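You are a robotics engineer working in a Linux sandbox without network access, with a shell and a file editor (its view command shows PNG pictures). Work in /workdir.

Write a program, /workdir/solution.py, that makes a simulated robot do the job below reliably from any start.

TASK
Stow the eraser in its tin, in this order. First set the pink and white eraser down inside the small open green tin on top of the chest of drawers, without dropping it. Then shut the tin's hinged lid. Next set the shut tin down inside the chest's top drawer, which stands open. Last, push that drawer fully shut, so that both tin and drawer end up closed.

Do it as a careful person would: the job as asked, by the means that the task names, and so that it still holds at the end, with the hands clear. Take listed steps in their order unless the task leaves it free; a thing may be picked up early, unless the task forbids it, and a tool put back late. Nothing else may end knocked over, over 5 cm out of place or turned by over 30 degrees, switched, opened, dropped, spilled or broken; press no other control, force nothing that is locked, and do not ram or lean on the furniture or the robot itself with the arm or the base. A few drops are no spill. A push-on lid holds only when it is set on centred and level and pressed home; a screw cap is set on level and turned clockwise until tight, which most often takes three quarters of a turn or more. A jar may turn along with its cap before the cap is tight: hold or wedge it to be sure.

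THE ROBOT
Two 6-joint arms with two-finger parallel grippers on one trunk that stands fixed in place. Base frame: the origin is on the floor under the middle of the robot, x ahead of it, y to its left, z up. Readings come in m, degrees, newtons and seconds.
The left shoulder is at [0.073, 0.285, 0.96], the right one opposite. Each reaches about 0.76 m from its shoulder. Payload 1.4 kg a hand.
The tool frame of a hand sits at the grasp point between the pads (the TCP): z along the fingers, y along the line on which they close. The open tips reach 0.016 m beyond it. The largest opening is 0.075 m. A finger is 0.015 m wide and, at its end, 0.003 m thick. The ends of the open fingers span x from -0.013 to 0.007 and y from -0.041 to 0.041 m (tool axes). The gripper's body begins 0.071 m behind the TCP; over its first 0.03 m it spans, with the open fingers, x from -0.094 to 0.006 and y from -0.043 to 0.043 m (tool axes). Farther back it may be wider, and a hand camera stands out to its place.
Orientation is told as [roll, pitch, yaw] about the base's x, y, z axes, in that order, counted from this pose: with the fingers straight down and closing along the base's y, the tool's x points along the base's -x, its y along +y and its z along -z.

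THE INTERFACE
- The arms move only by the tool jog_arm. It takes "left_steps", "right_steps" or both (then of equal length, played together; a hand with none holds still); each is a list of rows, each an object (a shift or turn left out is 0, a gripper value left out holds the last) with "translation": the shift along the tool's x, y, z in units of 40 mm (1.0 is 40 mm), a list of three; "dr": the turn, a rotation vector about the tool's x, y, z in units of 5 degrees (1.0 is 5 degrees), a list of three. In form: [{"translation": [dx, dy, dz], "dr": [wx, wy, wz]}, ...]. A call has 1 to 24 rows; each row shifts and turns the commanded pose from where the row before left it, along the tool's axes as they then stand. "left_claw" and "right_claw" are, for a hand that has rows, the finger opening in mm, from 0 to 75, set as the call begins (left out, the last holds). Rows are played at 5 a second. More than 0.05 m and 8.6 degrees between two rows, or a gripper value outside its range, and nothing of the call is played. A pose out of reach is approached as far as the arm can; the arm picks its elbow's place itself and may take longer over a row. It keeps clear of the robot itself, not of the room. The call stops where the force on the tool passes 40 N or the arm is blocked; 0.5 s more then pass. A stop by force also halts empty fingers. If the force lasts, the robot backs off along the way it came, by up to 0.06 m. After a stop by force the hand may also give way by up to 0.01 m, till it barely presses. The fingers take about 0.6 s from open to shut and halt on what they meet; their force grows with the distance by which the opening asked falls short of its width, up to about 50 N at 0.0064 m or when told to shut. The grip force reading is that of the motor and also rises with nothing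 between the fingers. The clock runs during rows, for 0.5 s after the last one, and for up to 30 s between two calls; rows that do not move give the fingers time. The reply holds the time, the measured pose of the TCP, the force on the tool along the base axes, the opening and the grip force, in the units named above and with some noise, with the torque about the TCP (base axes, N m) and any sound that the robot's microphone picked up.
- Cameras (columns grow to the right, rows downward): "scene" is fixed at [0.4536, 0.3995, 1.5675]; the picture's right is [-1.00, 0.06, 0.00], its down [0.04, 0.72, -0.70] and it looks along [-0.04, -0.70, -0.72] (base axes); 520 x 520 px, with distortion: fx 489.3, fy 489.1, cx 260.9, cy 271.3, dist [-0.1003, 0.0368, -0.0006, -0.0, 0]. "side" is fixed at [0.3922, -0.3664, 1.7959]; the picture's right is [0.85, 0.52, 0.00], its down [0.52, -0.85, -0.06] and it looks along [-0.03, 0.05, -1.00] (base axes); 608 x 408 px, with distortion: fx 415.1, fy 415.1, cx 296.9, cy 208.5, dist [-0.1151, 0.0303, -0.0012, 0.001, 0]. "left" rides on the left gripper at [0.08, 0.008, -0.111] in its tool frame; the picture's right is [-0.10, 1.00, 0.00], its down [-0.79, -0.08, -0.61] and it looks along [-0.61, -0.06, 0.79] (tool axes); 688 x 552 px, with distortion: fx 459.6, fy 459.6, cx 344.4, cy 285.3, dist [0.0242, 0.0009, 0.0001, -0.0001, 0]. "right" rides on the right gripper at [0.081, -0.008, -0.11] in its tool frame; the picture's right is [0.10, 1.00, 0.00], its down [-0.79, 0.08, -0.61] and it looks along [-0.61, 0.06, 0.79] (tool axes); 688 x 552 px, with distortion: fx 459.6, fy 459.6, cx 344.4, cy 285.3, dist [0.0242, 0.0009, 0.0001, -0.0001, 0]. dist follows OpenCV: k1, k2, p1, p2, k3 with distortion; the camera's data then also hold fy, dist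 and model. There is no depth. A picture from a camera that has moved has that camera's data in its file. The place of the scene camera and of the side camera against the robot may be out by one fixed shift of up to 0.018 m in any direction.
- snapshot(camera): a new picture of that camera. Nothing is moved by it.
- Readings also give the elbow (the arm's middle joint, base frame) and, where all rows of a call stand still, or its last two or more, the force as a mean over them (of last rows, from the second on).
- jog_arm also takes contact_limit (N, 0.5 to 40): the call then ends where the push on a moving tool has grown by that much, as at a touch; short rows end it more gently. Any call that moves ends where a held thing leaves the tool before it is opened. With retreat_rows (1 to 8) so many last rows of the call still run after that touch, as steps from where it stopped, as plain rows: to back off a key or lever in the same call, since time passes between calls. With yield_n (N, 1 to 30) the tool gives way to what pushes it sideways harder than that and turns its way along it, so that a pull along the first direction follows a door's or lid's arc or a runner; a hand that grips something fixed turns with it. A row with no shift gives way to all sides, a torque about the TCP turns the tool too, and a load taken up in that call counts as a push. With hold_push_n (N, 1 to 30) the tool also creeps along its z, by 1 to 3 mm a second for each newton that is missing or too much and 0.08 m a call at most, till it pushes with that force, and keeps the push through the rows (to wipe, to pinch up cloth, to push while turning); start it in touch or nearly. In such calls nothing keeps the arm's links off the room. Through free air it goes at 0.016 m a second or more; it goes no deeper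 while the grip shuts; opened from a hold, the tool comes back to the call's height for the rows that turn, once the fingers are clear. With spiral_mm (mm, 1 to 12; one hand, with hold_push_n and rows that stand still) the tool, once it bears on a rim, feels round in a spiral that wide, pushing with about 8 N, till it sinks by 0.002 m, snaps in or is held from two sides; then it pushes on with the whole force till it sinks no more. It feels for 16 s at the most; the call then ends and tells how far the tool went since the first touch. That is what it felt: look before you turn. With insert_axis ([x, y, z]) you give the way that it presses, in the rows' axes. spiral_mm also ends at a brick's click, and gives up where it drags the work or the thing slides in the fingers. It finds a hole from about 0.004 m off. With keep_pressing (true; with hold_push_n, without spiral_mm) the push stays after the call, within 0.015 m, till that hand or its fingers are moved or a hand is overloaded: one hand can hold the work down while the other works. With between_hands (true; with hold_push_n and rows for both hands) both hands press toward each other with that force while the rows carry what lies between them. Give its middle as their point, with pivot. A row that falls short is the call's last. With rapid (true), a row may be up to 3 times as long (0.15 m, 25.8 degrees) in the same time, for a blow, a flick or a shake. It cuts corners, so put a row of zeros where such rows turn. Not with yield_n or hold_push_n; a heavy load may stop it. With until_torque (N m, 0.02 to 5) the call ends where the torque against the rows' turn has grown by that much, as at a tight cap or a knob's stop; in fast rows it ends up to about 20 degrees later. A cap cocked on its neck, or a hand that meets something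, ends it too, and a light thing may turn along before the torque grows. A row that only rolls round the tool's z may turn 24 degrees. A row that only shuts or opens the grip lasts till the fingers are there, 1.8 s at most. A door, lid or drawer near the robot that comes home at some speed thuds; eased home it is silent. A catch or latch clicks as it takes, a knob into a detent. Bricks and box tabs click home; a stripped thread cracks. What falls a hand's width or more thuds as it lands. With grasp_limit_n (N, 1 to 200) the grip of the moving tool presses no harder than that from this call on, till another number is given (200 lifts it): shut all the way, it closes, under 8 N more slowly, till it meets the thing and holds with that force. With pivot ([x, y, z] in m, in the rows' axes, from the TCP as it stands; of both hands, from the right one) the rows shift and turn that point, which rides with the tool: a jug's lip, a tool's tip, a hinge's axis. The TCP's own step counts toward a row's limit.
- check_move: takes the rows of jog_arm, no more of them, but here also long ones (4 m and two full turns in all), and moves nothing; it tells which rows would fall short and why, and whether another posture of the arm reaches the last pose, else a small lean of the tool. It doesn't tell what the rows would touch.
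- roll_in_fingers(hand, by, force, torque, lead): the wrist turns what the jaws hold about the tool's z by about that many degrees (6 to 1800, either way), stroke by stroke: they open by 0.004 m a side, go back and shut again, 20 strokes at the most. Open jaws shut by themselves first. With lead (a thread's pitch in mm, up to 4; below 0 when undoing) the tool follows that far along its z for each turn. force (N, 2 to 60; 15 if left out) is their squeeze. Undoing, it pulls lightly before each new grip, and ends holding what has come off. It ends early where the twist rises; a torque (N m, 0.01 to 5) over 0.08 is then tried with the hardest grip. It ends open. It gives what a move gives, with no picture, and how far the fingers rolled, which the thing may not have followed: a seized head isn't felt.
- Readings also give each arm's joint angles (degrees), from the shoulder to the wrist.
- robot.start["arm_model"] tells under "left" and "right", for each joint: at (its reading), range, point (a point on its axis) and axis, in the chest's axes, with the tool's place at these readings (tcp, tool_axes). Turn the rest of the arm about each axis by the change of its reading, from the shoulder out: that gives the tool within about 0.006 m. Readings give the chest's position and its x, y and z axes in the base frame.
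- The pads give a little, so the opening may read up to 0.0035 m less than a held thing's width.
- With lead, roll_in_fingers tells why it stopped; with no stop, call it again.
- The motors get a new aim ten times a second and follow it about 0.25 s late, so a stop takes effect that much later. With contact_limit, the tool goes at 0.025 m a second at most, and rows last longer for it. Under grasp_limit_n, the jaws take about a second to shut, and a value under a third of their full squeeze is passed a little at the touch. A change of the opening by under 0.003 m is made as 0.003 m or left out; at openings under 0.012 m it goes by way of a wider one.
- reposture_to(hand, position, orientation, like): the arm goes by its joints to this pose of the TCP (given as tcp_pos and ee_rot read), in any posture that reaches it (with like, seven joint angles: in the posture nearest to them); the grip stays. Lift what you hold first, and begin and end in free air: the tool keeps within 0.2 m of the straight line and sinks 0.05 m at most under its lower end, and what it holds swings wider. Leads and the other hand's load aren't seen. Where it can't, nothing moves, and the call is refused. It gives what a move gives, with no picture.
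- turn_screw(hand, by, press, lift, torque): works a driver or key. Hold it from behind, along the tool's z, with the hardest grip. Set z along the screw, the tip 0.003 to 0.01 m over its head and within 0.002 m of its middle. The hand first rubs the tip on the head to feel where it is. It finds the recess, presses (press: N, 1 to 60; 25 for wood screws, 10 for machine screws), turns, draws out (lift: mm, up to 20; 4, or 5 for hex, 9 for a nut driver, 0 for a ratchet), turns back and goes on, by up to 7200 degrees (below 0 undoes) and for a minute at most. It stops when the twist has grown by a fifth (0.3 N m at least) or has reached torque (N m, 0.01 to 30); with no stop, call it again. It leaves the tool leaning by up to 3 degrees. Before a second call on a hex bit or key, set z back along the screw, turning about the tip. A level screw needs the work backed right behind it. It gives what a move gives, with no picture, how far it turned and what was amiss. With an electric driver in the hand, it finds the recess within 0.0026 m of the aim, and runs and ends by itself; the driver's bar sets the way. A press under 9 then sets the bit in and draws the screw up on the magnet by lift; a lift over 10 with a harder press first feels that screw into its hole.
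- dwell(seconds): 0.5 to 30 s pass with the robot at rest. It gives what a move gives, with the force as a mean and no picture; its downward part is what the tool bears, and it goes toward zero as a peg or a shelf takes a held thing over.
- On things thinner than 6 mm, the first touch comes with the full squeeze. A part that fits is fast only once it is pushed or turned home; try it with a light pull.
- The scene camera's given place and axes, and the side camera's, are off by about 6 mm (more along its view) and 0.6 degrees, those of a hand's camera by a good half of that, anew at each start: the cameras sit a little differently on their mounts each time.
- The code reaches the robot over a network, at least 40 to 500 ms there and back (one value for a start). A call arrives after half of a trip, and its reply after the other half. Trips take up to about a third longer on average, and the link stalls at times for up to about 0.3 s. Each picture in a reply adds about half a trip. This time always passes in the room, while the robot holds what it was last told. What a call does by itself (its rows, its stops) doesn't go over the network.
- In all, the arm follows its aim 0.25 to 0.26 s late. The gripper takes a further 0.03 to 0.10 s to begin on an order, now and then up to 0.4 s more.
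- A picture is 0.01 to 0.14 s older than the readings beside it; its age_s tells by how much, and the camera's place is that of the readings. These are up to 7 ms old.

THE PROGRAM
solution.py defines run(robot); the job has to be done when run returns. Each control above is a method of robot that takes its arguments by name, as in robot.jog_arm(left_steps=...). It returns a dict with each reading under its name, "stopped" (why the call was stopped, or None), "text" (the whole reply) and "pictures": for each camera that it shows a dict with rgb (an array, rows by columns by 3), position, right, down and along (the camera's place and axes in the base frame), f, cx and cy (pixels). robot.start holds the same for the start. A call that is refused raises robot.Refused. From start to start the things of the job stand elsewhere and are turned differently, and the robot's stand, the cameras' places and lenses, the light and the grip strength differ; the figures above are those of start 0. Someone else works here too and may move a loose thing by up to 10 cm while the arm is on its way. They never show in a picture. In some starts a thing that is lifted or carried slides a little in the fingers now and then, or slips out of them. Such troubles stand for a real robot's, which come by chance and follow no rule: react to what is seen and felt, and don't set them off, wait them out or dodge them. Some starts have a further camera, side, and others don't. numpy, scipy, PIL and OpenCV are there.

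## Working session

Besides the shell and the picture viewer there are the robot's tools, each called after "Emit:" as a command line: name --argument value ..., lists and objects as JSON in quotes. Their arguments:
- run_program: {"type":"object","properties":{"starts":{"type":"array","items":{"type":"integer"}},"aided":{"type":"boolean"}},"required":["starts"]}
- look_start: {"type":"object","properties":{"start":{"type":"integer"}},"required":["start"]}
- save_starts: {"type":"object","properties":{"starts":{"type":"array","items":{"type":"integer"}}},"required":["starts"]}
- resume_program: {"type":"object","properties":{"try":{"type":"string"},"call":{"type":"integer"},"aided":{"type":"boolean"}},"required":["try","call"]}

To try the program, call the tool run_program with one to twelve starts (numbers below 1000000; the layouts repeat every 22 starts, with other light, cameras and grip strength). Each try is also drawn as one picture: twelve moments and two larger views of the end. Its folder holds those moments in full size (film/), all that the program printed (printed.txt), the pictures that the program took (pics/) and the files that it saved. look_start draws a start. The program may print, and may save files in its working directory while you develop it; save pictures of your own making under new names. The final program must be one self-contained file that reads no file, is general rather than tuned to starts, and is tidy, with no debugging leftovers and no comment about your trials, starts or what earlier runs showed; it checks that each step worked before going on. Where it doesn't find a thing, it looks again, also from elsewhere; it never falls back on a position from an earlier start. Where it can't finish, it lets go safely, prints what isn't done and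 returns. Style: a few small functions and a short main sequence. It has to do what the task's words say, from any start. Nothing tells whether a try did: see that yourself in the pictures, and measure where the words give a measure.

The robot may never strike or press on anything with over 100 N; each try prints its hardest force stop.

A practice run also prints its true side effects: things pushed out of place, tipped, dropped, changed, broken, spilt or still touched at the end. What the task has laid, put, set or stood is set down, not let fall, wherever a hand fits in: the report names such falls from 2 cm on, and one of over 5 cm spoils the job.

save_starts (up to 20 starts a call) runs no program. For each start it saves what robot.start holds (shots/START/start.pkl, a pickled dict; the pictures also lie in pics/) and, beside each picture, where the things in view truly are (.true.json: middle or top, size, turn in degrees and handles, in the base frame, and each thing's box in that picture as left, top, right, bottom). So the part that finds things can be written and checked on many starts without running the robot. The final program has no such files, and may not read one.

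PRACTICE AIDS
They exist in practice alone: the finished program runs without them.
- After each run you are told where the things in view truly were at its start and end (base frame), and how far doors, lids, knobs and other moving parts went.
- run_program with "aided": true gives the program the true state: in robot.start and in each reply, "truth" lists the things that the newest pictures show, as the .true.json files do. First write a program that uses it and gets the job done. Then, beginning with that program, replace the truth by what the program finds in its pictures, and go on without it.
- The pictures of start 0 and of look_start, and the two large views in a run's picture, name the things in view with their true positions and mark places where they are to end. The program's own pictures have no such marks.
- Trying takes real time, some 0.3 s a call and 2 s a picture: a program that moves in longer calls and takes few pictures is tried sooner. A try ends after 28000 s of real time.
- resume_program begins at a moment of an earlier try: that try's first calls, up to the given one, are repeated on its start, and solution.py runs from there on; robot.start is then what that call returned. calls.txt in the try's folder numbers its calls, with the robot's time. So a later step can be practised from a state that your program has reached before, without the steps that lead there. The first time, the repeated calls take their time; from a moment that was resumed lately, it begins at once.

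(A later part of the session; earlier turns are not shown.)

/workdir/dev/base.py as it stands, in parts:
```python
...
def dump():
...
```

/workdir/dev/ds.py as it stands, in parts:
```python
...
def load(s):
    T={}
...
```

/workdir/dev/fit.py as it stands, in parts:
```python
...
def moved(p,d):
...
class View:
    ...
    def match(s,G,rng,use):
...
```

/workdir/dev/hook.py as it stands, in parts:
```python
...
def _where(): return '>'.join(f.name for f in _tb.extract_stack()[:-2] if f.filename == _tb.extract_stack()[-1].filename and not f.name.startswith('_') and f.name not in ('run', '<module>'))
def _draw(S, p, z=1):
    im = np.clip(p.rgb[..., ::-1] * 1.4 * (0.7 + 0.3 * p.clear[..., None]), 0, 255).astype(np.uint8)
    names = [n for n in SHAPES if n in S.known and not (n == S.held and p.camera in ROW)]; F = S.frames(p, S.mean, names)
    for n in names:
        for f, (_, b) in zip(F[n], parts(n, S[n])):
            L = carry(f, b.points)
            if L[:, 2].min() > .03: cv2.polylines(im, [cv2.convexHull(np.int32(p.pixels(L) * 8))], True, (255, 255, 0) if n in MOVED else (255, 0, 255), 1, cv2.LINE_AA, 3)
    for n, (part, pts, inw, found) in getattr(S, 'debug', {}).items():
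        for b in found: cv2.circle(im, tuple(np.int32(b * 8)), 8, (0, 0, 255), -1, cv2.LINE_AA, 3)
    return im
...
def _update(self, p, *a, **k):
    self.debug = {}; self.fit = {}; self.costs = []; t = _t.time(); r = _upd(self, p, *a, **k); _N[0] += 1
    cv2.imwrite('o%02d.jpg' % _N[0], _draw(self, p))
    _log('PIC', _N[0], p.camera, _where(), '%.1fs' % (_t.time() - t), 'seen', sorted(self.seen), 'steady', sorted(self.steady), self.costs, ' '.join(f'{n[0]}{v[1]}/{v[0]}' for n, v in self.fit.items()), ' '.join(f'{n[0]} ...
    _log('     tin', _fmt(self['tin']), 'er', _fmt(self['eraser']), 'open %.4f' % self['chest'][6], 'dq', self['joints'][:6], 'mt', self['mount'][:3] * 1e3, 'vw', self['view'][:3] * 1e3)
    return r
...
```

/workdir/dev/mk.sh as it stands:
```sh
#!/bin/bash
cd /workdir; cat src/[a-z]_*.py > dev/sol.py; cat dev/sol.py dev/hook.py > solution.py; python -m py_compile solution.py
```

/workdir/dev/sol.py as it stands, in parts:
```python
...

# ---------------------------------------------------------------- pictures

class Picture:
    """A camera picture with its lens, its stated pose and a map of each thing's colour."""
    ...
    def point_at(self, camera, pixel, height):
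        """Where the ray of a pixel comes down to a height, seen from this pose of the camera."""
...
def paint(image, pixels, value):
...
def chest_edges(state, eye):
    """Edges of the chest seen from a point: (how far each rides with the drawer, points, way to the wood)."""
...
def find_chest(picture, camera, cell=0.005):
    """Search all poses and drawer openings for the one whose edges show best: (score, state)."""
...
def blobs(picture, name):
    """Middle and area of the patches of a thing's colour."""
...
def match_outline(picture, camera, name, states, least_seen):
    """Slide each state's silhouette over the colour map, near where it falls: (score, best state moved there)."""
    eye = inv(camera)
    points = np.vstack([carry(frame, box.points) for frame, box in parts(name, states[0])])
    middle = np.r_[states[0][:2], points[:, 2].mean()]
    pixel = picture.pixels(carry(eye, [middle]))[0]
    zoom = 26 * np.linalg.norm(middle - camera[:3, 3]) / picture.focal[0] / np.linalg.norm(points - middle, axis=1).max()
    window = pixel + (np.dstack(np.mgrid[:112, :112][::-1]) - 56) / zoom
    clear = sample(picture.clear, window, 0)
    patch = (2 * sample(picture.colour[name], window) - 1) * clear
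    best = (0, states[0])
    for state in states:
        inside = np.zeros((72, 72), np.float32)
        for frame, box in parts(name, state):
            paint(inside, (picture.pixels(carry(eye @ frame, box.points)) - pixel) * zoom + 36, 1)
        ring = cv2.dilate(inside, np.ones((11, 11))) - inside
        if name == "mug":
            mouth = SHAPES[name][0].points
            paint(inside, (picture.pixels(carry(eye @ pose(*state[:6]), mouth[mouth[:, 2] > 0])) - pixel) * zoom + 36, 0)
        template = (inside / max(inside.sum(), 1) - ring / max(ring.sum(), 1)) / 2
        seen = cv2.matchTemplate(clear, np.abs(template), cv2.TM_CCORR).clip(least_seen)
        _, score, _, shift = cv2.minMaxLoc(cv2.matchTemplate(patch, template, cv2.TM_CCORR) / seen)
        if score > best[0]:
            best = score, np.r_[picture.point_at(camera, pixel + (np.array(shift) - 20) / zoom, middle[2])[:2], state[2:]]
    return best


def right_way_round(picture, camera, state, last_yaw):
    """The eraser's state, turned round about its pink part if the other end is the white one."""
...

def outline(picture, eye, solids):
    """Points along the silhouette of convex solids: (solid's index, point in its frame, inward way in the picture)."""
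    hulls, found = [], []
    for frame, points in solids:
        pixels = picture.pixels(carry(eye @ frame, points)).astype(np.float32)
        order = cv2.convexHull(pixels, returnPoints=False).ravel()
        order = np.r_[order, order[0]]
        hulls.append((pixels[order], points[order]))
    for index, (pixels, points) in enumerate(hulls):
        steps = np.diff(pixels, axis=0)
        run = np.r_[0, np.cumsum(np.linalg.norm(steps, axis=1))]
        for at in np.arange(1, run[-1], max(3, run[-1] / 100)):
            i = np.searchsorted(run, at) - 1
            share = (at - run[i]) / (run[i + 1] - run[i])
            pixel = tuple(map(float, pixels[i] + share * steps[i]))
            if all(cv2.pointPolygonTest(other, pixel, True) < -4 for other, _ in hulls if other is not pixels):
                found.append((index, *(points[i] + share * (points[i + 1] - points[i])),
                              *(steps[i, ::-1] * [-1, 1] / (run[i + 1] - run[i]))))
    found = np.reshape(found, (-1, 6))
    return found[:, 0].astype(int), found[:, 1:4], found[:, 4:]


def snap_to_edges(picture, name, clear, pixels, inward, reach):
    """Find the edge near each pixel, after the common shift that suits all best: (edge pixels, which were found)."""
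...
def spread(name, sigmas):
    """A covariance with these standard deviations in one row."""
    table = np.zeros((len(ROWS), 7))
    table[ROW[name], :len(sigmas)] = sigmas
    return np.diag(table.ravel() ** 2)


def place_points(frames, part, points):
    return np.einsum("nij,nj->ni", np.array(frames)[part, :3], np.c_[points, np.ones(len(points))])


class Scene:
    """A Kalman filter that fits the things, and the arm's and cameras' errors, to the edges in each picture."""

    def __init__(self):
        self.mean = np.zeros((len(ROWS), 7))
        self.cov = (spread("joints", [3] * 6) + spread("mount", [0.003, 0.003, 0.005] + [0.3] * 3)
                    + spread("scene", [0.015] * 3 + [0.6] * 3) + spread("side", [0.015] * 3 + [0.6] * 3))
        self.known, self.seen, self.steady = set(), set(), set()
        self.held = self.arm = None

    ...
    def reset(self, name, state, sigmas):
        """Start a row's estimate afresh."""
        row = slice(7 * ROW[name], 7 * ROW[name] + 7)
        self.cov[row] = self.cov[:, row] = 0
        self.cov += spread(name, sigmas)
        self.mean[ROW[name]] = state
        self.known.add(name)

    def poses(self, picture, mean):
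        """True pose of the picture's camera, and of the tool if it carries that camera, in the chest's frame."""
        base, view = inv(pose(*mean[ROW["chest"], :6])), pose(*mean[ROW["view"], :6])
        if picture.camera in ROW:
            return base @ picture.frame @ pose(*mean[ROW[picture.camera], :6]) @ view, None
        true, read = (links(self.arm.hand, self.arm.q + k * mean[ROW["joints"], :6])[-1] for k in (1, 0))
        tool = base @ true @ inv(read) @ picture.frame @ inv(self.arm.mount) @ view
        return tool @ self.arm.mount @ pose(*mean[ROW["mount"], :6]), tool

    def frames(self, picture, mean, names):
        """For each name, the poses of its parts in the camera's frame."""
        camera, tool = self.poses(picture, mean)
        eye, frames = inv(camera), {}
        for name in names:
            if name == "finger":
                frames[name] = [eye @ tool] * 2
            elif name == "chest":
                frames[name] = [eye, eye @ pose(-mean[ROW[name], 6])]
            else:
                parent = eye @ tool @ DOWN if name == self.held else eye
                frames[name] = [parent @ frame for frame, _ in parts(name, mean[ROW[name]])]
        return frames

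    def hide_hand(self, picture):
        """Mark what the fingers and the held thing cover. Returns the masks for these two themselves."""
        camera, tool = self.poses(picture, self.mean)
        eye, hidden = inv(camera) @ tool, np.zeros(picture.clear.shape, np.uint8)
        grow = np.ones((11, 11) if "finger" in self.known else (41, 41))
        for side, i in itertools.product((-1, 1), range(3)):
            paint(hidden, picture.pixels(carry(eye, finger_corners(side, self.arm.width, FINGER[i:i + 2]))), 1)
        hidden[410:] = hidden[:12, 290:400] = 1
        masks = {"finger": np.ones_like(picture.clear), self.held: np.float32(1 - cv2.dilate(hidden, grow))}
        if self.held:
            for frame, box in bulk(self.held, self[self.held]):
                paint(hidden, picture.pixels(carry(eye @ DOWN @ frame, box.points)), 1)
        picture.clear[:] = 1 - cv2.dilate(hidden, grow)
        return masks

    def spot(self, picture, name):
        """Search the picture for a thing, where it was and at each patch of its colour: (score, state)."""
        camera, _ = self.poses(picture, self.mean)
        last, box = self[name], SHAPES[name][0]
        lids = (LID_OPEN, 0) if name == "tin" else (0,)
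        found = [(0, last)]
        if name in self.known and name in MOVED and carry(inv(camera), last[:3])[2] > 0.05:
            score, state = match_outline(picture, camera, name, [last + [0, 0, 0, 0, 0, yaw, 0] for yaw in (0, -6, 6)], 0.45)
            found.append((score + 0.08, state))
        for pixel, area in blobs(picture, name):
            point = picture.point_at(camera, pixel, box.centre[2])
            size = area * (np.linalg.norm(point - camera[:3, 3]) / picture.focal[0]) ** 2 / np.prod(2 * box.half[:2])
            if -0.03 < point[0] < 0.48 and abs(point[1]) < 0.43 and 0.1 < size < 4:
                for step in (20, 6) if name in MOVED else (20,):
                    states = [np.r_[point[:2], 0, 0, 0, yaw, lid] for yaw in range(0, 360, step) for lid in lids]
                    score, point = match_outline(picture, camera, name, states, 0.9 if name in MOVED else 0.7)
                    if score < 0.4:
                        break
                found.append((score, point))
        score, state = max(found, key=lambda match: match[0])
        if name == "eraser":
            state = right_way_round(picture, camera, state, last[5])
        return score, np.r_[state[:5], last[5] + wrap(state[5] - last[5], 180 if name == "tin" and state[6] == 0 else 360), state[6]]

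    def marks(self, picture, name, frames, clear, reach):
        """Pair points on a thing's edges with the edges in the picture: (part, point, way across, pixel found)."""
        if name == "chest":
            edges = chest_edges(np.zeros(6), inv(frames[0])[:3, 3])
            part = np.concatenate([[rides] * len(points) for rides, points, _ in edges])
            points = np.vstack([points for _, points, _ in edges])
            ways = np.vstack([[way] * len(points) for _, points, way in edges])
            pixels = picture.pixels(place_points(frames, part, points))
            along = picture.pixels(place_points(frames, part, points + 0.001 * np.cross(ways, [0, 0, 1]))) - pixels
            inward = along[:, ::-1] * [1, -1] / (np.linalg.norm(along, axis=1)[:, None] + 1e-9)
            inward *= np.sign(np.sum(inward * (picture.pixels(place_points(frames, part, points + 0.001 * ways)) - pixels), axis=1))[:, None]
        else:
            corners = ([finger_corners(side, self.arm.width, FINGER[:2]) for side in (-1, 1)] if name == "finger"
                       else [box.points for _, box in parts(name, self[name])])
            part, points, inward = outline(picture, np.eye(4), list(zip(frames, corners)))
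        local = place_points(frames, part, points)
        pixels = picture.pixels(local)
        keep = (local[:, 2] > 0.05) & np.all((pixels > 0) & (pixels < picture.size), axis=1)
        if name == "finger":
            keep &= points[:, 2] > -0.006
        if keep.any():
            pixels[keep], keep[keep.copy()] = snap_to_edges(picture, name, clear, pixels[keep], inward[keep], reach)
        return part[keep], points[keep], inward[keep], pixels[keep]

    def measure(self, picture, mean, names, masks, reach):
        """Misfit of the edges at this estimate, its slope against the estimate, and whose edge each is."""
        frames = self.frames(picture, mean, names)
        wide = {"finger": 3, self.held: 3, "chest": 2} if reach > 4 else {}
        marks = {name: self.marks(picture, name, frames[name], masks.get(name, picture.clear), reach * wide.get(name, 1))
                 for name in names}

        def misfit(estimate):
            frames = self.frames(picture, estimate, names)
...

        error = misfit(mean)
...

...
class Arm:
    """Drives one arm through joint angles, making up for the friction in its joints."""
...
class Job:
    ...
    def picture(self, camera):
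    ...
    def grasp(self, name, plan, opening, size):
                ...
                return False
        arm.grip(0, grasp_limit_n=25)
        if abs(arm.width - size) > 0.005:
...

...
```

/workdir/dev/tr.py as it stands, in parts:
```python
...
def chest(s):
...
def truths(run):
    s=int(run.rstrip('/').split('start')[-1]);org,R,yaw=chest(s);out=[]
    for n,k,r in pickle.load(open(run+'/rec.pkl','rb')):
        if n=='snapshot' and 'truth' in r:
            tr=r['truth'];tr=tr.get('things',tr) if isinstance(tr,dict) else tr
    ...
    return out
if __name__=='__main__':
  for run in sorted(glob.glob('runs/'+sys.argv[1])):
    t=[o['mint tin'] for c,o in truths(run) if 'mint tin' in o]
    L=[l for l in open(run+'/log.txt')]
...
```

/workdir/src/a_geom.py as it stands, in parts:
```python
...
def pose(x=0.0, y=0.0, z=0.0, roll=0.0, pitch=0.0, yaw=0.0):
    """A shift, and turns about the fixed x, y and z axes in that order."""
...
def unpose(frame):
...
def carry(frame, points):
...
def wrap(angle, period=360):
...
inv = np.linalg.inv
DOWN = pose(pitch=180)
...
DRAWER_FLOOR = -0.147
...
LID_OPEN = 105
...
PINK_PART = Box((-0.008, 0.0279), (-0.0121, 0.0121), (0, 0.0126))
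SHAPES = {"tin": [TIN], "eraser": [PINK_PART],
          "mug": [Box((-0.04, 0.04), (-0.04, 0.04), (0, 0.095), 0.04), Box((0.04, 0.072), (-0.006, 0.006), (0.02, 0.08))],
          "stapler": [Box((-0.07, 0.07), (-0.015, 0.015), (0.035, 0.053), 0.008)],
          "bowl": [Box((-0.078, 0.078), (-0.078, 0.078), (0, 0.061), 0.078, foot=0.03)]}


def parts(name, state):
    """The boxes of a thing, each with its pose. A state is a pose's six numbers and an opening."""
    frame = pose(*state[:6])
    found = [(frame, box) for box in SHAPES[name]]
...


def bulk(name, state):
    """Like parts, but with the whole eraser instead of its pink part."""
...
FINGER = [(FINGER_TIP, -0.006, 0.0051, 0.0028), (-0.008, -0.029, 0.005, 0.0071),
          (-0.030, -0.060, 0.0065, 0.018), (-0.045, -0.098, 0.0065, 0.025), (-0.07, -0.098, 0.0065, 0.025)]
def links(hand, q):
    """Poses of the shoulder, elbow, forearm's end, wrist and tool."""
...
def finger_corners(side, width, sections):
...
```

View /workdir/dev/m0.png

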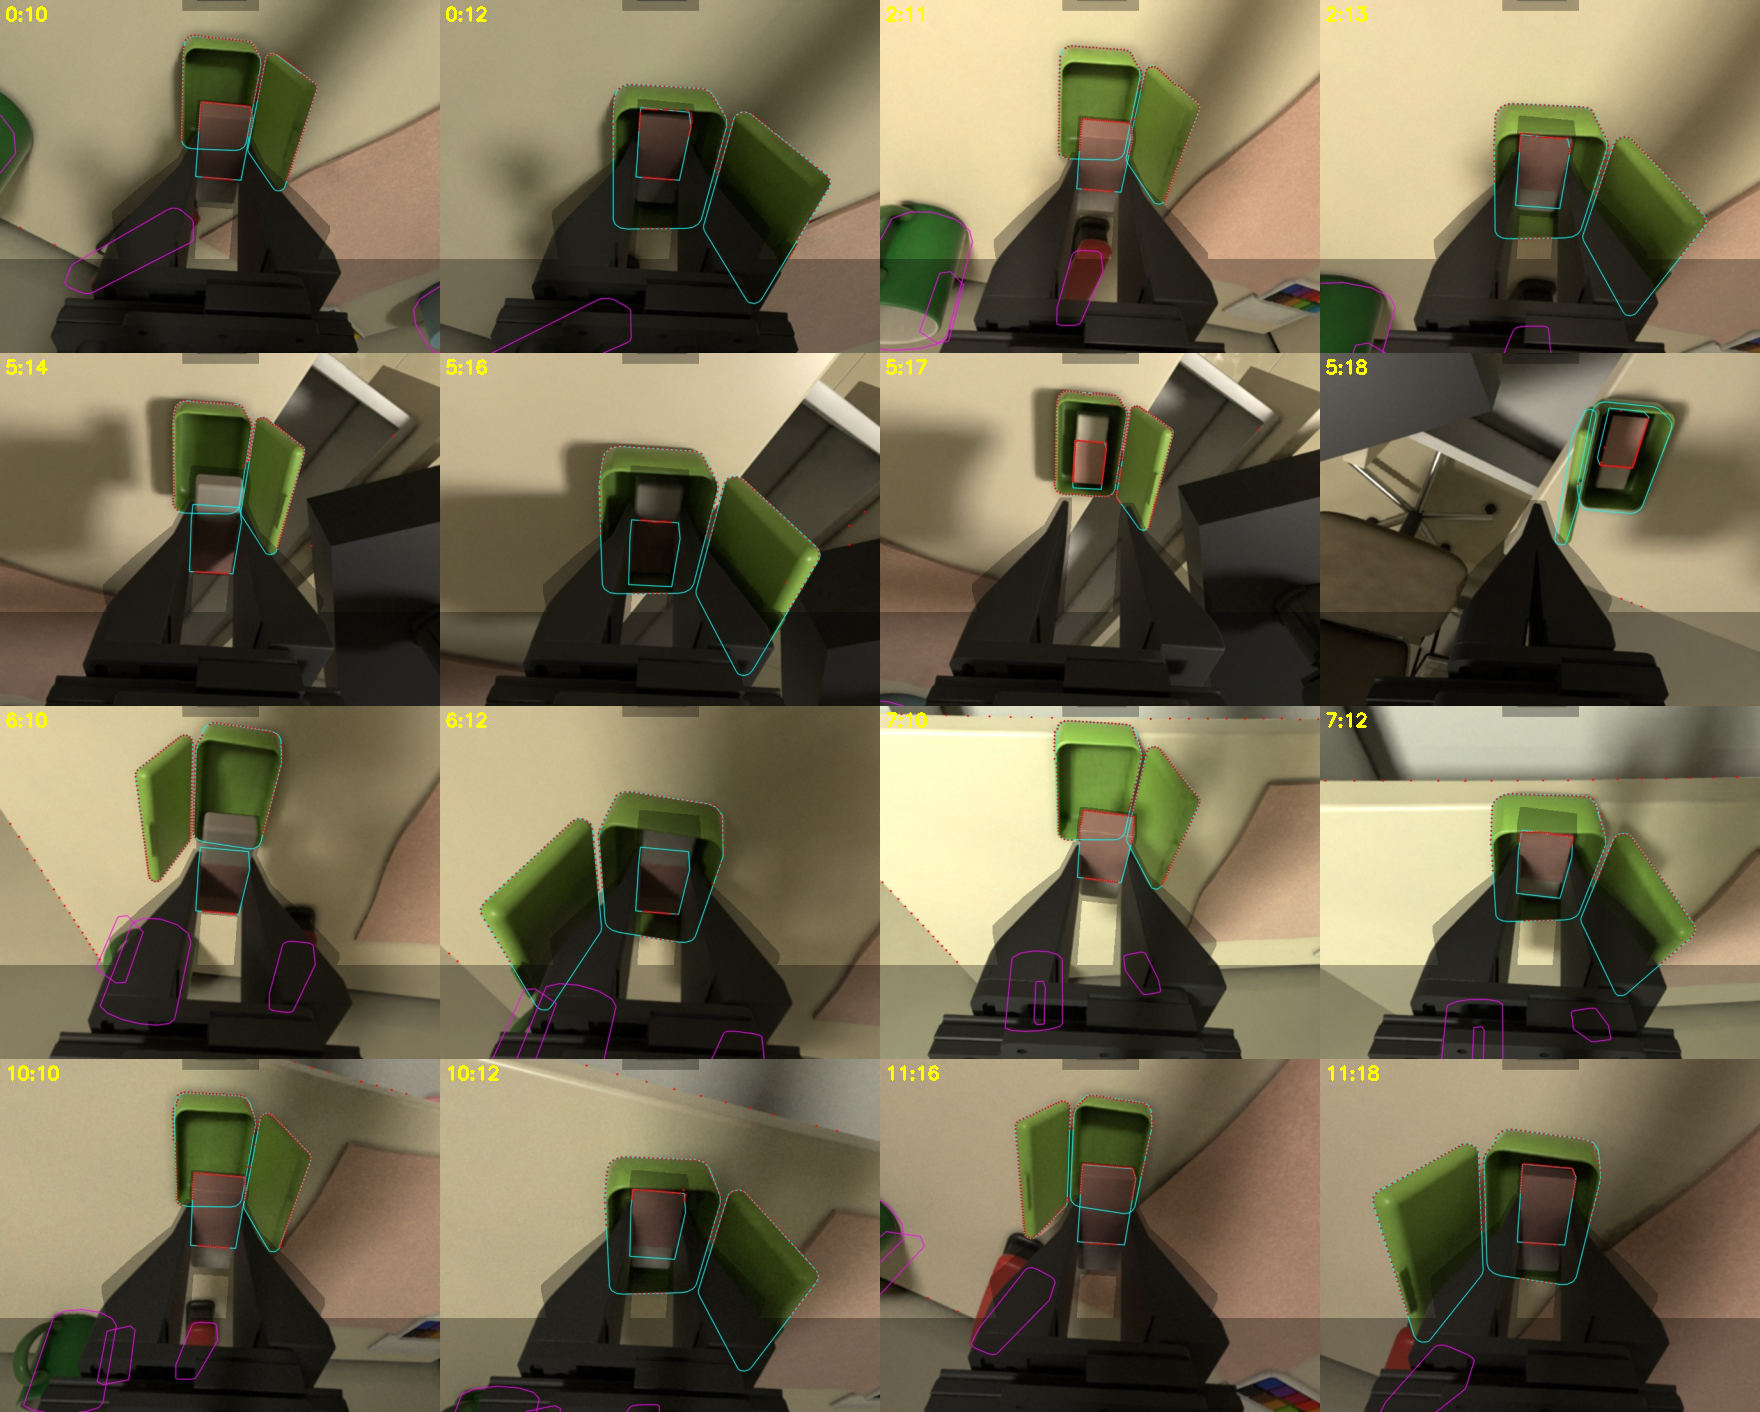

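```bash
cd /workdir; cp -r src dev/src_v1; python - <<'E'
import re
p='src/c_match.py'; s=open(p).read()
old=s[s.index("        ring = cv2.dilate(inside"):s.index("        template = ")]
s=s.replace(old,"""        ring = cv2.dilate(inside, np.ones((11, 11))) - inside
        if name in HOLLOW:
            inside -= 0.8 * cv2.erode(inside, np.ones((11, 11)))
""")
open(p,'w').write(s)
p='src/a_geom.py'; s=open(p).read()
s=s.replace('''

def parts(name, state):''','''HOLLOW = ("tin", "mug")


def parts(name, state):''')
s=s.replace('''0.078, foot=0.03)]}
''','''0.078, foot=0.03)]}
''').replace(''']}HOLLOW''',''']}
HOLLOW''')
open(p,'w').write(s)
E
grep -n -B3 -A3 HOLLOW src/a_geom.py
cat > src/d_scene.py <<'E'


# ---------------------------------------------------------------- what is known about the scene

# One row of seven numbers each: errors of the joint readings, of the hand camera's mount, of the single view and of
# the fixed cameras; then the chest in the base frame, and the things in the chest's frame or in the hand that holds them.
ROWS = ["joints", "mount", "view", "scene", "side", "chest", "tin", "eraser", "mug", "stapler", "bowl"]
ROW = {name: index for index, name in enumerate(ROWS)}
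TRACKED = ("tin", "eraser")
# How far a row may change when a thing is moved, when it slides in the fingers and when the lid is turned.
MOVED, SLID, TURNED = [0.1, 0.1, 0, 0, 0, 90], [0.01, 0, 0.01, 0, 15, 0], [0] * 6 + [40]


def spread(name, sigmas):
    """A covariance with these standard deviations in one row."""
    table = np.zeros((len(ROWS), 7))
    table[ROW[name], :len(sigmas)] = sigmas
    return np.diag(table.ravel() ** 2)


def place_points(frames, part, points):
    return np.einsum("nij,nj->ni", np.array(frames)[part, :3], np.c_[points, np.ones(len(points))])


def distance_moved(name, before, after):
    """How far the corners of a thing lie apart in two states."""
    return max(np.linalg.norm(carry(a, box.points) - carry(b, box.points), axis=1).max()
               for (a, box), (b, _) in zip(bulk(name, before), bulk(name, after)))


class Scene:
    """A Kalman filter that fits the things, and the arm's and cameras' errors, to the edges in each picture."""

    def __init__(self):
        self.mean = np.zeros((len(ROWS), 7))
        self.cov = (spread("joints", [3] * 6) + spread("mount", [0.003, 0.003, 0.005] + [0.3] * 3)
                    + spread("scene", [0.015] * 3 + [0.6] * 3) + spread("side", [0.015] * 3 + [0.6] * 3))
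        self.known, self.seen, self.steady, self.shut_away = set(), set(), set(), set()
        self.held = self.arm = None

    def __getitem__(self, name):
        return self.mean[ROW[name]]

    def frame(self, name):
        return pose(*self[name][:6])

    def tool(self):
        return inv(self.frame("chest")) @ links(self.arm.hand, self.arm.q + self["joints"][:6])[-1]

    def reset(self, name, state, sigmas):
        """Start a row's estimate afresh."""
        row = slice(7 * ROW[name], 7 * ROW[name] + 7)
        self.cov[row] = self.cov[:, row] = 0
        self.cov += spread(name, sigmas)
        self.mean[ROW[name]] = state
        self.known.add(name)

    def take(self, name):
        """The thing rides with the hand from now on; the fingers have centred it."""
        x, _, z, roll, pitch, yaw = unpose(inv(self.tool() @ DOWN) @ self.frame(name))
        self.reset(name, [x, 0, z, roll, pitch, yaw, self[name][6]],
                   [0.0015, 0.001, 0.0015, 1.5 + abs(roll) / 2, 2, 1.5 + abs(wrap(yaw, 90)) / 2])
        self.held = name

    def leave(self, floor):
        """The held thing lies on a floor below the hand from now on."""
        name, self.held = self.held, None
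        x, y, _, _, _, yaw = unpose(self.tool() @ DOWN @ self.frame(name))
        self.reset(name, [x, y, floor, 0, 0, yaw, self[name][6]], [0.004, 0.004, 0.001, 0, 0, 5, name == "tin"])

    def poses(self, picture, mean):
        """True pose of the picture's camera, and of the tool if it carries that camera, in the chest's frame."""
        base, view = inv(pose(*mean[ROW["chest"], :6])), pose(*mean[ROW["view"], :6])
        if picture.camera in ROW:
            return base @ picture.frame @ pose(*mean[ROW[picture.camera], :6]) @ view, None
        true, read = (links(self.arm.hand, self.arm.q + k * mean[ROW["joints"], :6])[-1] for k in (1, 0))
        tool = base @ true @ inv(read) @ picture.frame @ inv(self.arm.mount) @ view
        return tool @ self.arm.mount @ pose(*mean[ROW["mount"], :6]), tool

    def frames(self, picture, mean, names):
        """For each name, the poses of its parts in the camera's frame."""
        camera, tool = self.poses(picture, mean)
        eye, frames = inv(camera), {}
        for name in names:
            if name == "finger":
                frames[name] = [eye @ tool] * 2
            elif name == "chest":
                frames[name] = [eye, eye @ pose(-mean[ROW[name], 6])]
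            else:
                parent = eye @ tool @ DOWN if name == self.held else eye
                frames[name] = [parent @ frame for frame, _ in parts(name, mean[ROW[name]])]
        return frames

    def hide_hand(self, picture):
        """Mark what the fingers and the held thing cover. Returns the masks for these two themselves."""
        camera, tool = self.poses(picture, self.mean)
        eye, hidden = inv(camera) @ tool, np.zeros(picture.clear.shape, np.uint8)
        grow = np.ones((11, 11) if "finger" in self.known else (41, 41))
        for side, i in itertools.product((-1, 1), range(3)):
            paint(hidden, picture.pixels(carry(eye, finger_corners(side, self.arm.width, FINGER[i:i + 2]))), 1)
        hidden[410:] = hidden[:12, 290:400] = 1
        masks = {"finger": np.ones_like(picture.clear), self.held: np.float32(1 - cv2.dilate(hidden, grow))}
        if self.held:
            for frame, box in bulk(self.held, self[self.held]):
                paint(hidden, picture.pixels(carry(eye @ DOWN @ frame, box.points)), 1)
        picture.clear[:] = 1 - cv2.dilate(hidden, grow)
        return masks

    def spot(self, picture, name):
        """Search the picture for a thing, where it was and at each patch of its colour: (score, state)."""
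        camera, _ = self.poses(picture, self.mean)
        last, box = self[name], SHAPES[name][0]
        found = [(0, last)]
        if name in self.known and name in TRACKED and carry(inv(camera), last[:3])[2] > 0.05:
            lids = [last[6], *range(0, LID_OPEN + 1, 15)] if name == "tin" else [0]
            states = [np.r_[last[:5], last[5] + yaw, lid] for yaw in (0, -6, 6) for lid in lids]
            score, state = match_outline(picture, camera, name, states, 0.45)
            found.append((score + 0.08, state))
        for (pixel, area), floor in itertools.product(blobs(picture, name), (0, DRAWER_FLOOR)):
            x, y, _ = picture.point_at(camera, pixel, box.centre[2])
            in_place = name in TRACKED and -0.2 < x < 0.02 if floor else -0.03 < x < 0.48
            point = picture.point_at(camera, pixel, floor + box.centre[2])
            size = area * (np.linalg.norm(point - camera[:3, 3]) / picture.focal[0]) ** 2 / np.prod(2 * box.half[:2])
            if in_place and abs(y) < 0.43 and 0.1 < size < 4:
                for step in (20, 6):
                    states = [np.r_[point[:2], floor, 0, 0, yaw, lid] for yaw in range(0, 360, step)
                              for lid in ((LID_OPEN, 0) if name == "tin" else (0,))]
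                    score, point = match_outline(picture, camera, name, states, 0.9)
                    if score < 0.4:
                        break
                found.append((score, point))
        score, state = max(found, key=lambda match: match[0])
        if name == "eraser":
            state = right_way_round(picture, camera, state, last[5])
        return score, np.r_[state[:5], last[5] + wrap(state[5] - last[5], 180 if name == "tin" and state[6] < 8 else 360), state[6]]

    def first_guess(self, picture, trusted):
        """Spot the things: (their names, estimate with them where they show, what may have changed since last time)."""
        starts = {}
        self.scores = {}
        for name in SHAPES.keys() - self.shut_away - {self.held}:
            score, state = self.spot(picture, name)
            self.scores[name] = score
            if name not in TRACKED:
                if score > (0.65 if name in self.known else 0.45):
                    self.reset(name, state, [])
            elif score > 0.68:
                starts[name] = state
                if name not in self.known or abs(state[2] - self[name][2]) > 0.05:
                    self.reset(name, state, MOVED + [3 * (name == "tin")])
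        guess = self.mean.copy()
        for name, state in starts.items():
            guess[ROW[name]] = state
        doubts = [spread(name, MOVED) for name in starts.keys() - trusted]
        doubts += [spread("tin", TURNED)] * ("tin" in starts.keys() - trusted)
        if self.held and picture.camera not in ROW:
            return [*starts, self.held], guess, doubts + [spread(self.held, SLID)]
        return list(starts), guess, doubts

    def edge_points(self, picture, name, frames):
        """Points on the edges that a thing should show: (part, point in that part's frame, inward way in the picture)."""
        if name == "chest":
            edges = chest_edges(np.zeros(6), inv(frames[0])[:3, 3])
            part = np.concatenate([[rides] * len(points) for rides, points, _ in edges])
            points = np.vstack([points for _, points, _ in edges])
            ways = np.vstack([[way] * len(points) for _, points, way in edges])
            pixels, along, across = (picture.pixels(place_points(frames, part, points + 0.001 * step))
                                     for step in (0, np.cross(ways, [0, 0, 1]), ways))
            inward = (along - pixels)[:, ::-1] * [1, -1]
            inward *= np.sign(np.sum(inward * (across - pixels), axis=1))[:, None]
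            return part, points, inward / (np.linalg.norm(inward, axis=1)[:, None] + 1e-9)
        corners = ([finger_corners(side, self.arm.width, FINGER[:2]) for side in (-1, 1)] if name == "finger"
                   else [box.points for _, box in parts(name, self[name])])
        part, points, inward = outline(picture, list(zip(frames, corners)))
        keep = points[:, 2] > (-0.006 if name == "finger" else -1)
        if name == "eraser":
            # Towards the white end, only the pink part's top edge shows.
            seam = points[:, 0] < PINK_PART.points[:, 0].min() + 1e-5
            keep = ~seam | (np.abs(points[:, 1]) < PINK_PART.half[1] - 1e-5)
            points[seam, 2] = PINK_PART.points[:, 2].max()
        return part[keep], points[keep], inward[keep]

    def marks(self, picture, name, frames, clear, reach):
        """Pair points on a thing's edges with the edges in the picture: (part, point, way across, pixel found)."""
        part, points, inward = self.edge_points(picture, name, frames)
        local = place_points(frames, part, points)
        pixels = picture.pixels(local)
        keep = (local[:, 2] > 0.05) & np.all((pixels > 0) & (pixels < picture.size), axis=1)
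        if keep.any():
            pixels[keep], keep[keep.copy()] = snap_to_edges(picture, name, clear, pixels[keep], inward[keep], reach)
        return part[keep], points[keep], inward[keep], pixels[keep]

    def measure(self, picture, mean, names, masks, reach):
        """Misfit of the edges at this estimate, its slope against the estimate, and whose edge each is."""
        frames = self.frames(picture, mean, names)
        wide = {"finger": 3, self.held: 3, "chest": 3} if reach > 4 else {}
        marks = {name: self.marks(picture, name, frames[name], masks.get(name, picture.clear), reach * wide.get(name, 1))
                 for name in names}

        def misfit(estimate):
            frames = self.frames(picture, estimate, names)
            return np.concatenate([np.sum((picture.pixels(place_points(frames[name], part, points)) - found) * inward, axis=1)
                                   for name, (part, points, inward, found) in marks.items()])

        error = misfit(mean)
        slope = np.zeros((len(error), mean.size))
        for index in np.flatnonzero(np.diag(self.cov)):
            nudged = mean.copy()
            nudged.flat[index] += 1e-5
            slope[:, index] = (misfit(nudged) - error) / 1e-5
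        self.debug = marks
        return error, slope, np.repeat(names, [len(mark[0]) for mark in marks.values()])

    def solve(self, doubts, guess, error, slope):
        """The Kalman step with these doubts added to the prior: (cost, mean, covariance)."""
        cov = self.cov + sum(doubts)
        surprise = -error - slope @ (self.mean - guess).ravel()
        basis, slope = np.linalg.qr(slope)
        surprise = basis.T @ surprise
        total = inv(slope @ cov @ slope.T + np.eye(len(slope)))
        gain = cov @ slope.T @ total
        keep = np.eye(len(cov)) - gain @ slope
        cost = surprise @ total @ surprise + 15 * len(doubts)
        return cost, self.mean + (gain @ surprise).reshape(guess.shape), keep @ cov @ keep.T + gain @ gain.T

    def update(self, picture, trusted=frozenset()):
        """Take in a picture. Afterwards `seen` holds what it showed and `steady` what of that had not moved."""
        on_hand = picture.camera not in ROW
        self.reset("view", 0, [0.0012] * 3 + [0.25] * 3)
        self.cov += spread("joints", [0.1 * on_hand] * 6)
        masks = self.hide_hand(picture) if on_hand else {}
        things, guess, doubts = self.first_guess(picture, trusted)
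        names = things + ["finger"] * (on_hand and "finger" not in self.known)
        self.seen = self.steady = set()
        for reach, scale in ((12, 4), (10, 3), (8, 2), (4, 1), (3, 0.7)):
            error, slope, owner = self.measure(picture, guess, names + ["chest"] * (reach < 12 or not things), masks, reach)
            if len(error) < 10:
                return
            counts = np.sum(owner == owner[:, None], axis=1)
            weight = 1 / ((1 + (owner == "chest")) * np.sqrt(1 + counts / 40))
            left = error * (reach <= 4)
            for _ in range(3):
                robust = weight / np.sqrt(1 + (left / scale) ** 2)
                rows = error * robust, slope * robust[:, None]
                left = error + slope @ (self.solve(doubts, guess, *rows)[1] - guess).ravel()
            choices = itertools.chain(*(itertools.combinations(doubts, n) for n in range(len(doubts) + 1)))
            cost, guess, cov = min((self.solve(choice, guess, *rows) for choice in choices), key=lambda fit: fit[0])
        fits = {name: np.sum((owner == name) & (np.abs(left) < 1.2)) for name in set(owner)}
        self.fit = {name: (int(np.sum(owner == name)), int(fits[name])) for name in fits}
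        self.costs = int(cost)
        self.seen = {name for name in fits if fits[name] > (10 if on_hand else 5)}
        self.steady = {name for name in self.seen & set(things) if distance_moved(name, self[name], guess[ROW[name]]) < 0.005}
        self.mean, self.cov = guess, cov
        if fits.get("finger", 0) > 50:
            self.known.add("finger")
E
python - <<'E'
p='/workdir/src/c_match.py'; s=open(p).read()
s=s.replace("def outline(picture, eye, solids):","def outline(picture, solids):").replace("picture.pixels(carry(eye @ frame, points)).astype","picture.pixels(carry(frame, points)).astype")
open(p,'w').write(s)
p='/workdir/dev/hook.py'; s=open(p).read()
s=s.replace("if n in MOVED","if n in TRACKED")
open(p,'w').write(s)
E
cat > dev/replay.py <<'E'
import sys,pickle,glob,time; sys.path.insert(0,'dev')
from tr import *
from sol import *
src=open('dev/hook.py').read(); exec(src[src.index('def _draw'):src.index('_upd =')])
class Rb:
    def __init__(s,d):s.start=d
def replay(run,verbose=False,out=None):
    s=int(run.split('start')[-1]);org,R,yaw=chest(s);rec=pickle.load(open(run+'/rec.pkl','rb'));st=rec[0][2];S=Scene()
    pics=[Picture(c,st['pictures'][c]) for c in('scene','side') if c in st['pictures']]
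    cf=run+'/chest.pkl'
    try:c=pickle.load(open(cf,'rb'))
    except OSError:c=find_chest(pics[0],pics[0].frame)[1];pickle.dump(c,open(cf,'wb'))
    S.reset('chest',c,[.02,.03,0,0,0,2,.02])
    for p in pics:S.update(p)
    A=S.arm=Arm(Rb(st),'left' if yaw>10 else 'right');n=len(pics);looks=0;E=[];t0=time.time()
    for name,k,r in rec[1:]:
        if name=='snapshot':
            if k['camera']!=A.hand and (A.claw==0 or S.held):continue
            p=Picture(k['camera'],r['pictures'][k['camera']]);n+=1;looks+=k['camera']==A.hand
            if S.held=='eraser' and S.tool()[2,3]<.035:continue
            S.debug={};S.fit={};S.costs=0;S.update(p,{'tin'} if looks<=2 else set())
            tr=r['truth'];tr=tr.get('things',tr) if isinstance(tr,dict) else tr
            T={t['name']:np.r_[(np.array(t['centre'])-org)@R,t.get('yaw',0)-yaw] for t in tr if 'centre' in t and 'top' not in t};o=''
            for a,b in(('tin','mint tin'),('eraser','eraser')):
                if a in S.seen and b in T:
                    F=S.tool()@DOWN@S.frame(a) if S.held==a else S.frame(a);e=(carry(F,bulk(a,S[a])[0][1].centre)-T[b][:3])*1e3
                    o+=f' {a[0]}{"H" if S.held==a else ""}{e} {wrap(unpose(F)[5]-T[b][3],180):.1f}';E.append(np.abs(e).max())
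            if verbose:print(n,k['camera'][:2],'seen',''.join(sorted(x[0] for x in S.seen)),'st',''.join(sorted(x[0] for x in S.steady)),S.costs,' '.join(f'{n[0]}{v[1]}/{v[0]}' for n,v in S.fit.items()),' '.join(f'{n[0]}{v:.2f}' for n,v in S.scores.items() if n in TRACKED),o,'lid %.0f'%S['tin'][6])
            if out:cv2.imwrite(f'{run}/o{n:02d}.jpg',_draw(S,p))
        elif name=='jog_arm' and A.hand+'_steps' in k:
            A.read(r);claw=k[A.hand+'_claw'];A.claw=claw
            if 'grasp_limit_n' in k and A.width>.015:S.take('eraser' if A.width<.035 else 'tin')
            elif S.held and (claw>0 or A.width<.01):S.leave(DRAWER_FLOOR if S.tool()[2,3]<-.05 else 0.002*(claw>0))
            elif claw==0 and not S.held and A.width<.01 and S.tool()[2,3]<.055 and S['tin'][6]>50 and 'grasp_limit_n' not in k and np.linalg.norm(S.tool()[:2,3]-S['tin'][:2])<.03:
                S.reset('tin',np.r_[S['tin'][:6],0],[.003,.003,0,0,0,3,10]);S.shut_away.add('eraser')
    print(run,'n',n,'err med %.1f max %.1f'%(np.median(E),max(E)),'dq',S['joints'][:6],'%.1fs/pic'%((time.time()-t0)/n),flush=True)
if __name__=='__main__':
    for run in sorted(glob.glob('runs/'+sys.argv[1])):replay(run,'v' in sys.argv[2:],'o' in sys.argv[2:])
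E
cat src/[a-z]_*.py > dev/sol.py; export OMP_NUM_THREADS=1 OPENBLAS_NUM_THREADS=1; python dev/replay.py 008_start5 v o
```

```text
93-          "mug": [Box((-0.04, 0.04), (-0.04, 0.04), (0, 0.095), 0.04), Box((0.04, 0.072), (-0.006, 0.006), (0.02, 0.08))],
94-          "stapler": [Box((-0.07, 0.07), (-0.015, 0.015), (0.035, 0.053), 0.008)],
95-          "bowl": [Box((-0.078, 0.078), (-0.078, 0.078), (0, 0.061), 0.078, foot=0.03)]}
96:HOLLOW = ("tin", "mug")
97-
98-
99-def parts(name, state):
3 ri seen cft st t 5 f106/118 c28/28 t128/133 e0.30 t0.93  t[-0.2  0.1  0. ] -0.2 lid 104
4 ri seen ct st t 7 c23/25 t107/128 e0.44 t0.98  t[ 0. -0.  0.] -0.1 lid 104
5 ri seen ct st t 10 c26/26 t122/140 e0.63 t0.90  t[-0.2 -0.7  0. ] -0.1 lid 105
6 ri seen cet st et 5 e62/64 c28/28 t86/94 e0.85 t0.93  t[-0.2 -0.9  0. ] -0.2 e[-0.9 -0.6 -0. ] 0.0 lid 105
7 ri seen cet st et 7 e42/43 c21/21 t116/135 e0.76 t0.95  t[-0.2 -1.   0. ] -0.1 e[-1.3 -0.7 -0. ] -0.3 lid 105
8 ri seen ct st t 6 c18/18 t121/138 e0.52 t0.95  t[-0.1 -1.   0. ] -0.2 lid 105
9 ri seen ce st e 5 e75/75 c19/19 e0.94 t0.08  e[-1.  -0.6 -0. ] -0.3 lid 105
10 ri seen et st et 6 e78/80 c6/6 t30/43 e1.03 t0.91  t[-0.2 -1.   0. ] -0.1 e[-0.7 -0.5 -0. ] -0.1 lid 105
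11 ri seen ce st e 2 e74/74 c13/13 e0.92 t0.08  e[-0.7 -0.5 -0. ] -0.2 lid 105
12 ri seen ce st e 2 e86/87 c12/12 e0.88 t0.08  e[-0.7 -0.6 -0. ] -0.1 lid 105
13 ri seen e st e 1 e31/31 c9/9 t0.08  eH[-0.2  0.9  0.8] 0.4 lid 105
14 ri seen et st et 7 e31/31 c5/6 t126/133 t0.98  t[-0.2 -0.9  0. ] -0.2 eH[-1.8 -0.5 -0.7] 0.5 lid 105
15 ri seen et st et 6 e31/31 c5/5 t121/131 t0.97  t[-0.3 -0.8  0. ] -0.2 eH[-0.7 -0.5 -1.1] 0.8 lid 105
17 ri seen et st et 7 e75/75 c9/9 t159/174 e0.91 t0.89  t[-0.3 -0.8  0. ] 0.7 e[-0.6 -0.3 -1.6] -0.1 lid 105
18 ri seen cet st et 17 e46/48 c19/19 t105/128 e0.94 t0.80  t[-0.3 -0.8  0. ] 0.7 e[ 0.  -0.5 -0.1] -0.0 lid 105
19 ri seen ct st t 4 c26/27 t78/82 t1.02  t[ 0.1 -1.6  0. ] 0.7 lid 1
20 ri seen ct st t 5 c27/28 t93/96 t0.99  t[ 0.1 -1.6  0. ] 0.7 lid -0
21 ri seen ct st t 5 c21/23 t45/48 t0.96  t[ 0.1 -1.8  0. ] 0.7 lid -0
22 ri seen t st t 3 c9/10 t53/61 t0.98  t[ 0.1 -1.8  0. ] 0.7 lid -0
23 ri seen t st t 4 c6/6 t48/58   tH[-0.4 -1.3  1.2] -0.0 lid -0
24 ri seen ct st t 11 c15/15 t50/58   tH[-0.4 -0.3 -0.5] 0.9 lid -0
25 ri seen t st t 5 c8/8 t44/53   tH[ 0.7 -1.7  0.9] 0.5 lid -0
26 ri seen t st  4 t63/67 t0.93  t[-0.5 -0.7 -0.1] -0.1 lid 0
runs/008_start5 n 26 err med 0.9 max 1.8 dq [ 0.4 -0.5  0.5  0.4  0.6 -4.5] 2.2s/pic
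```

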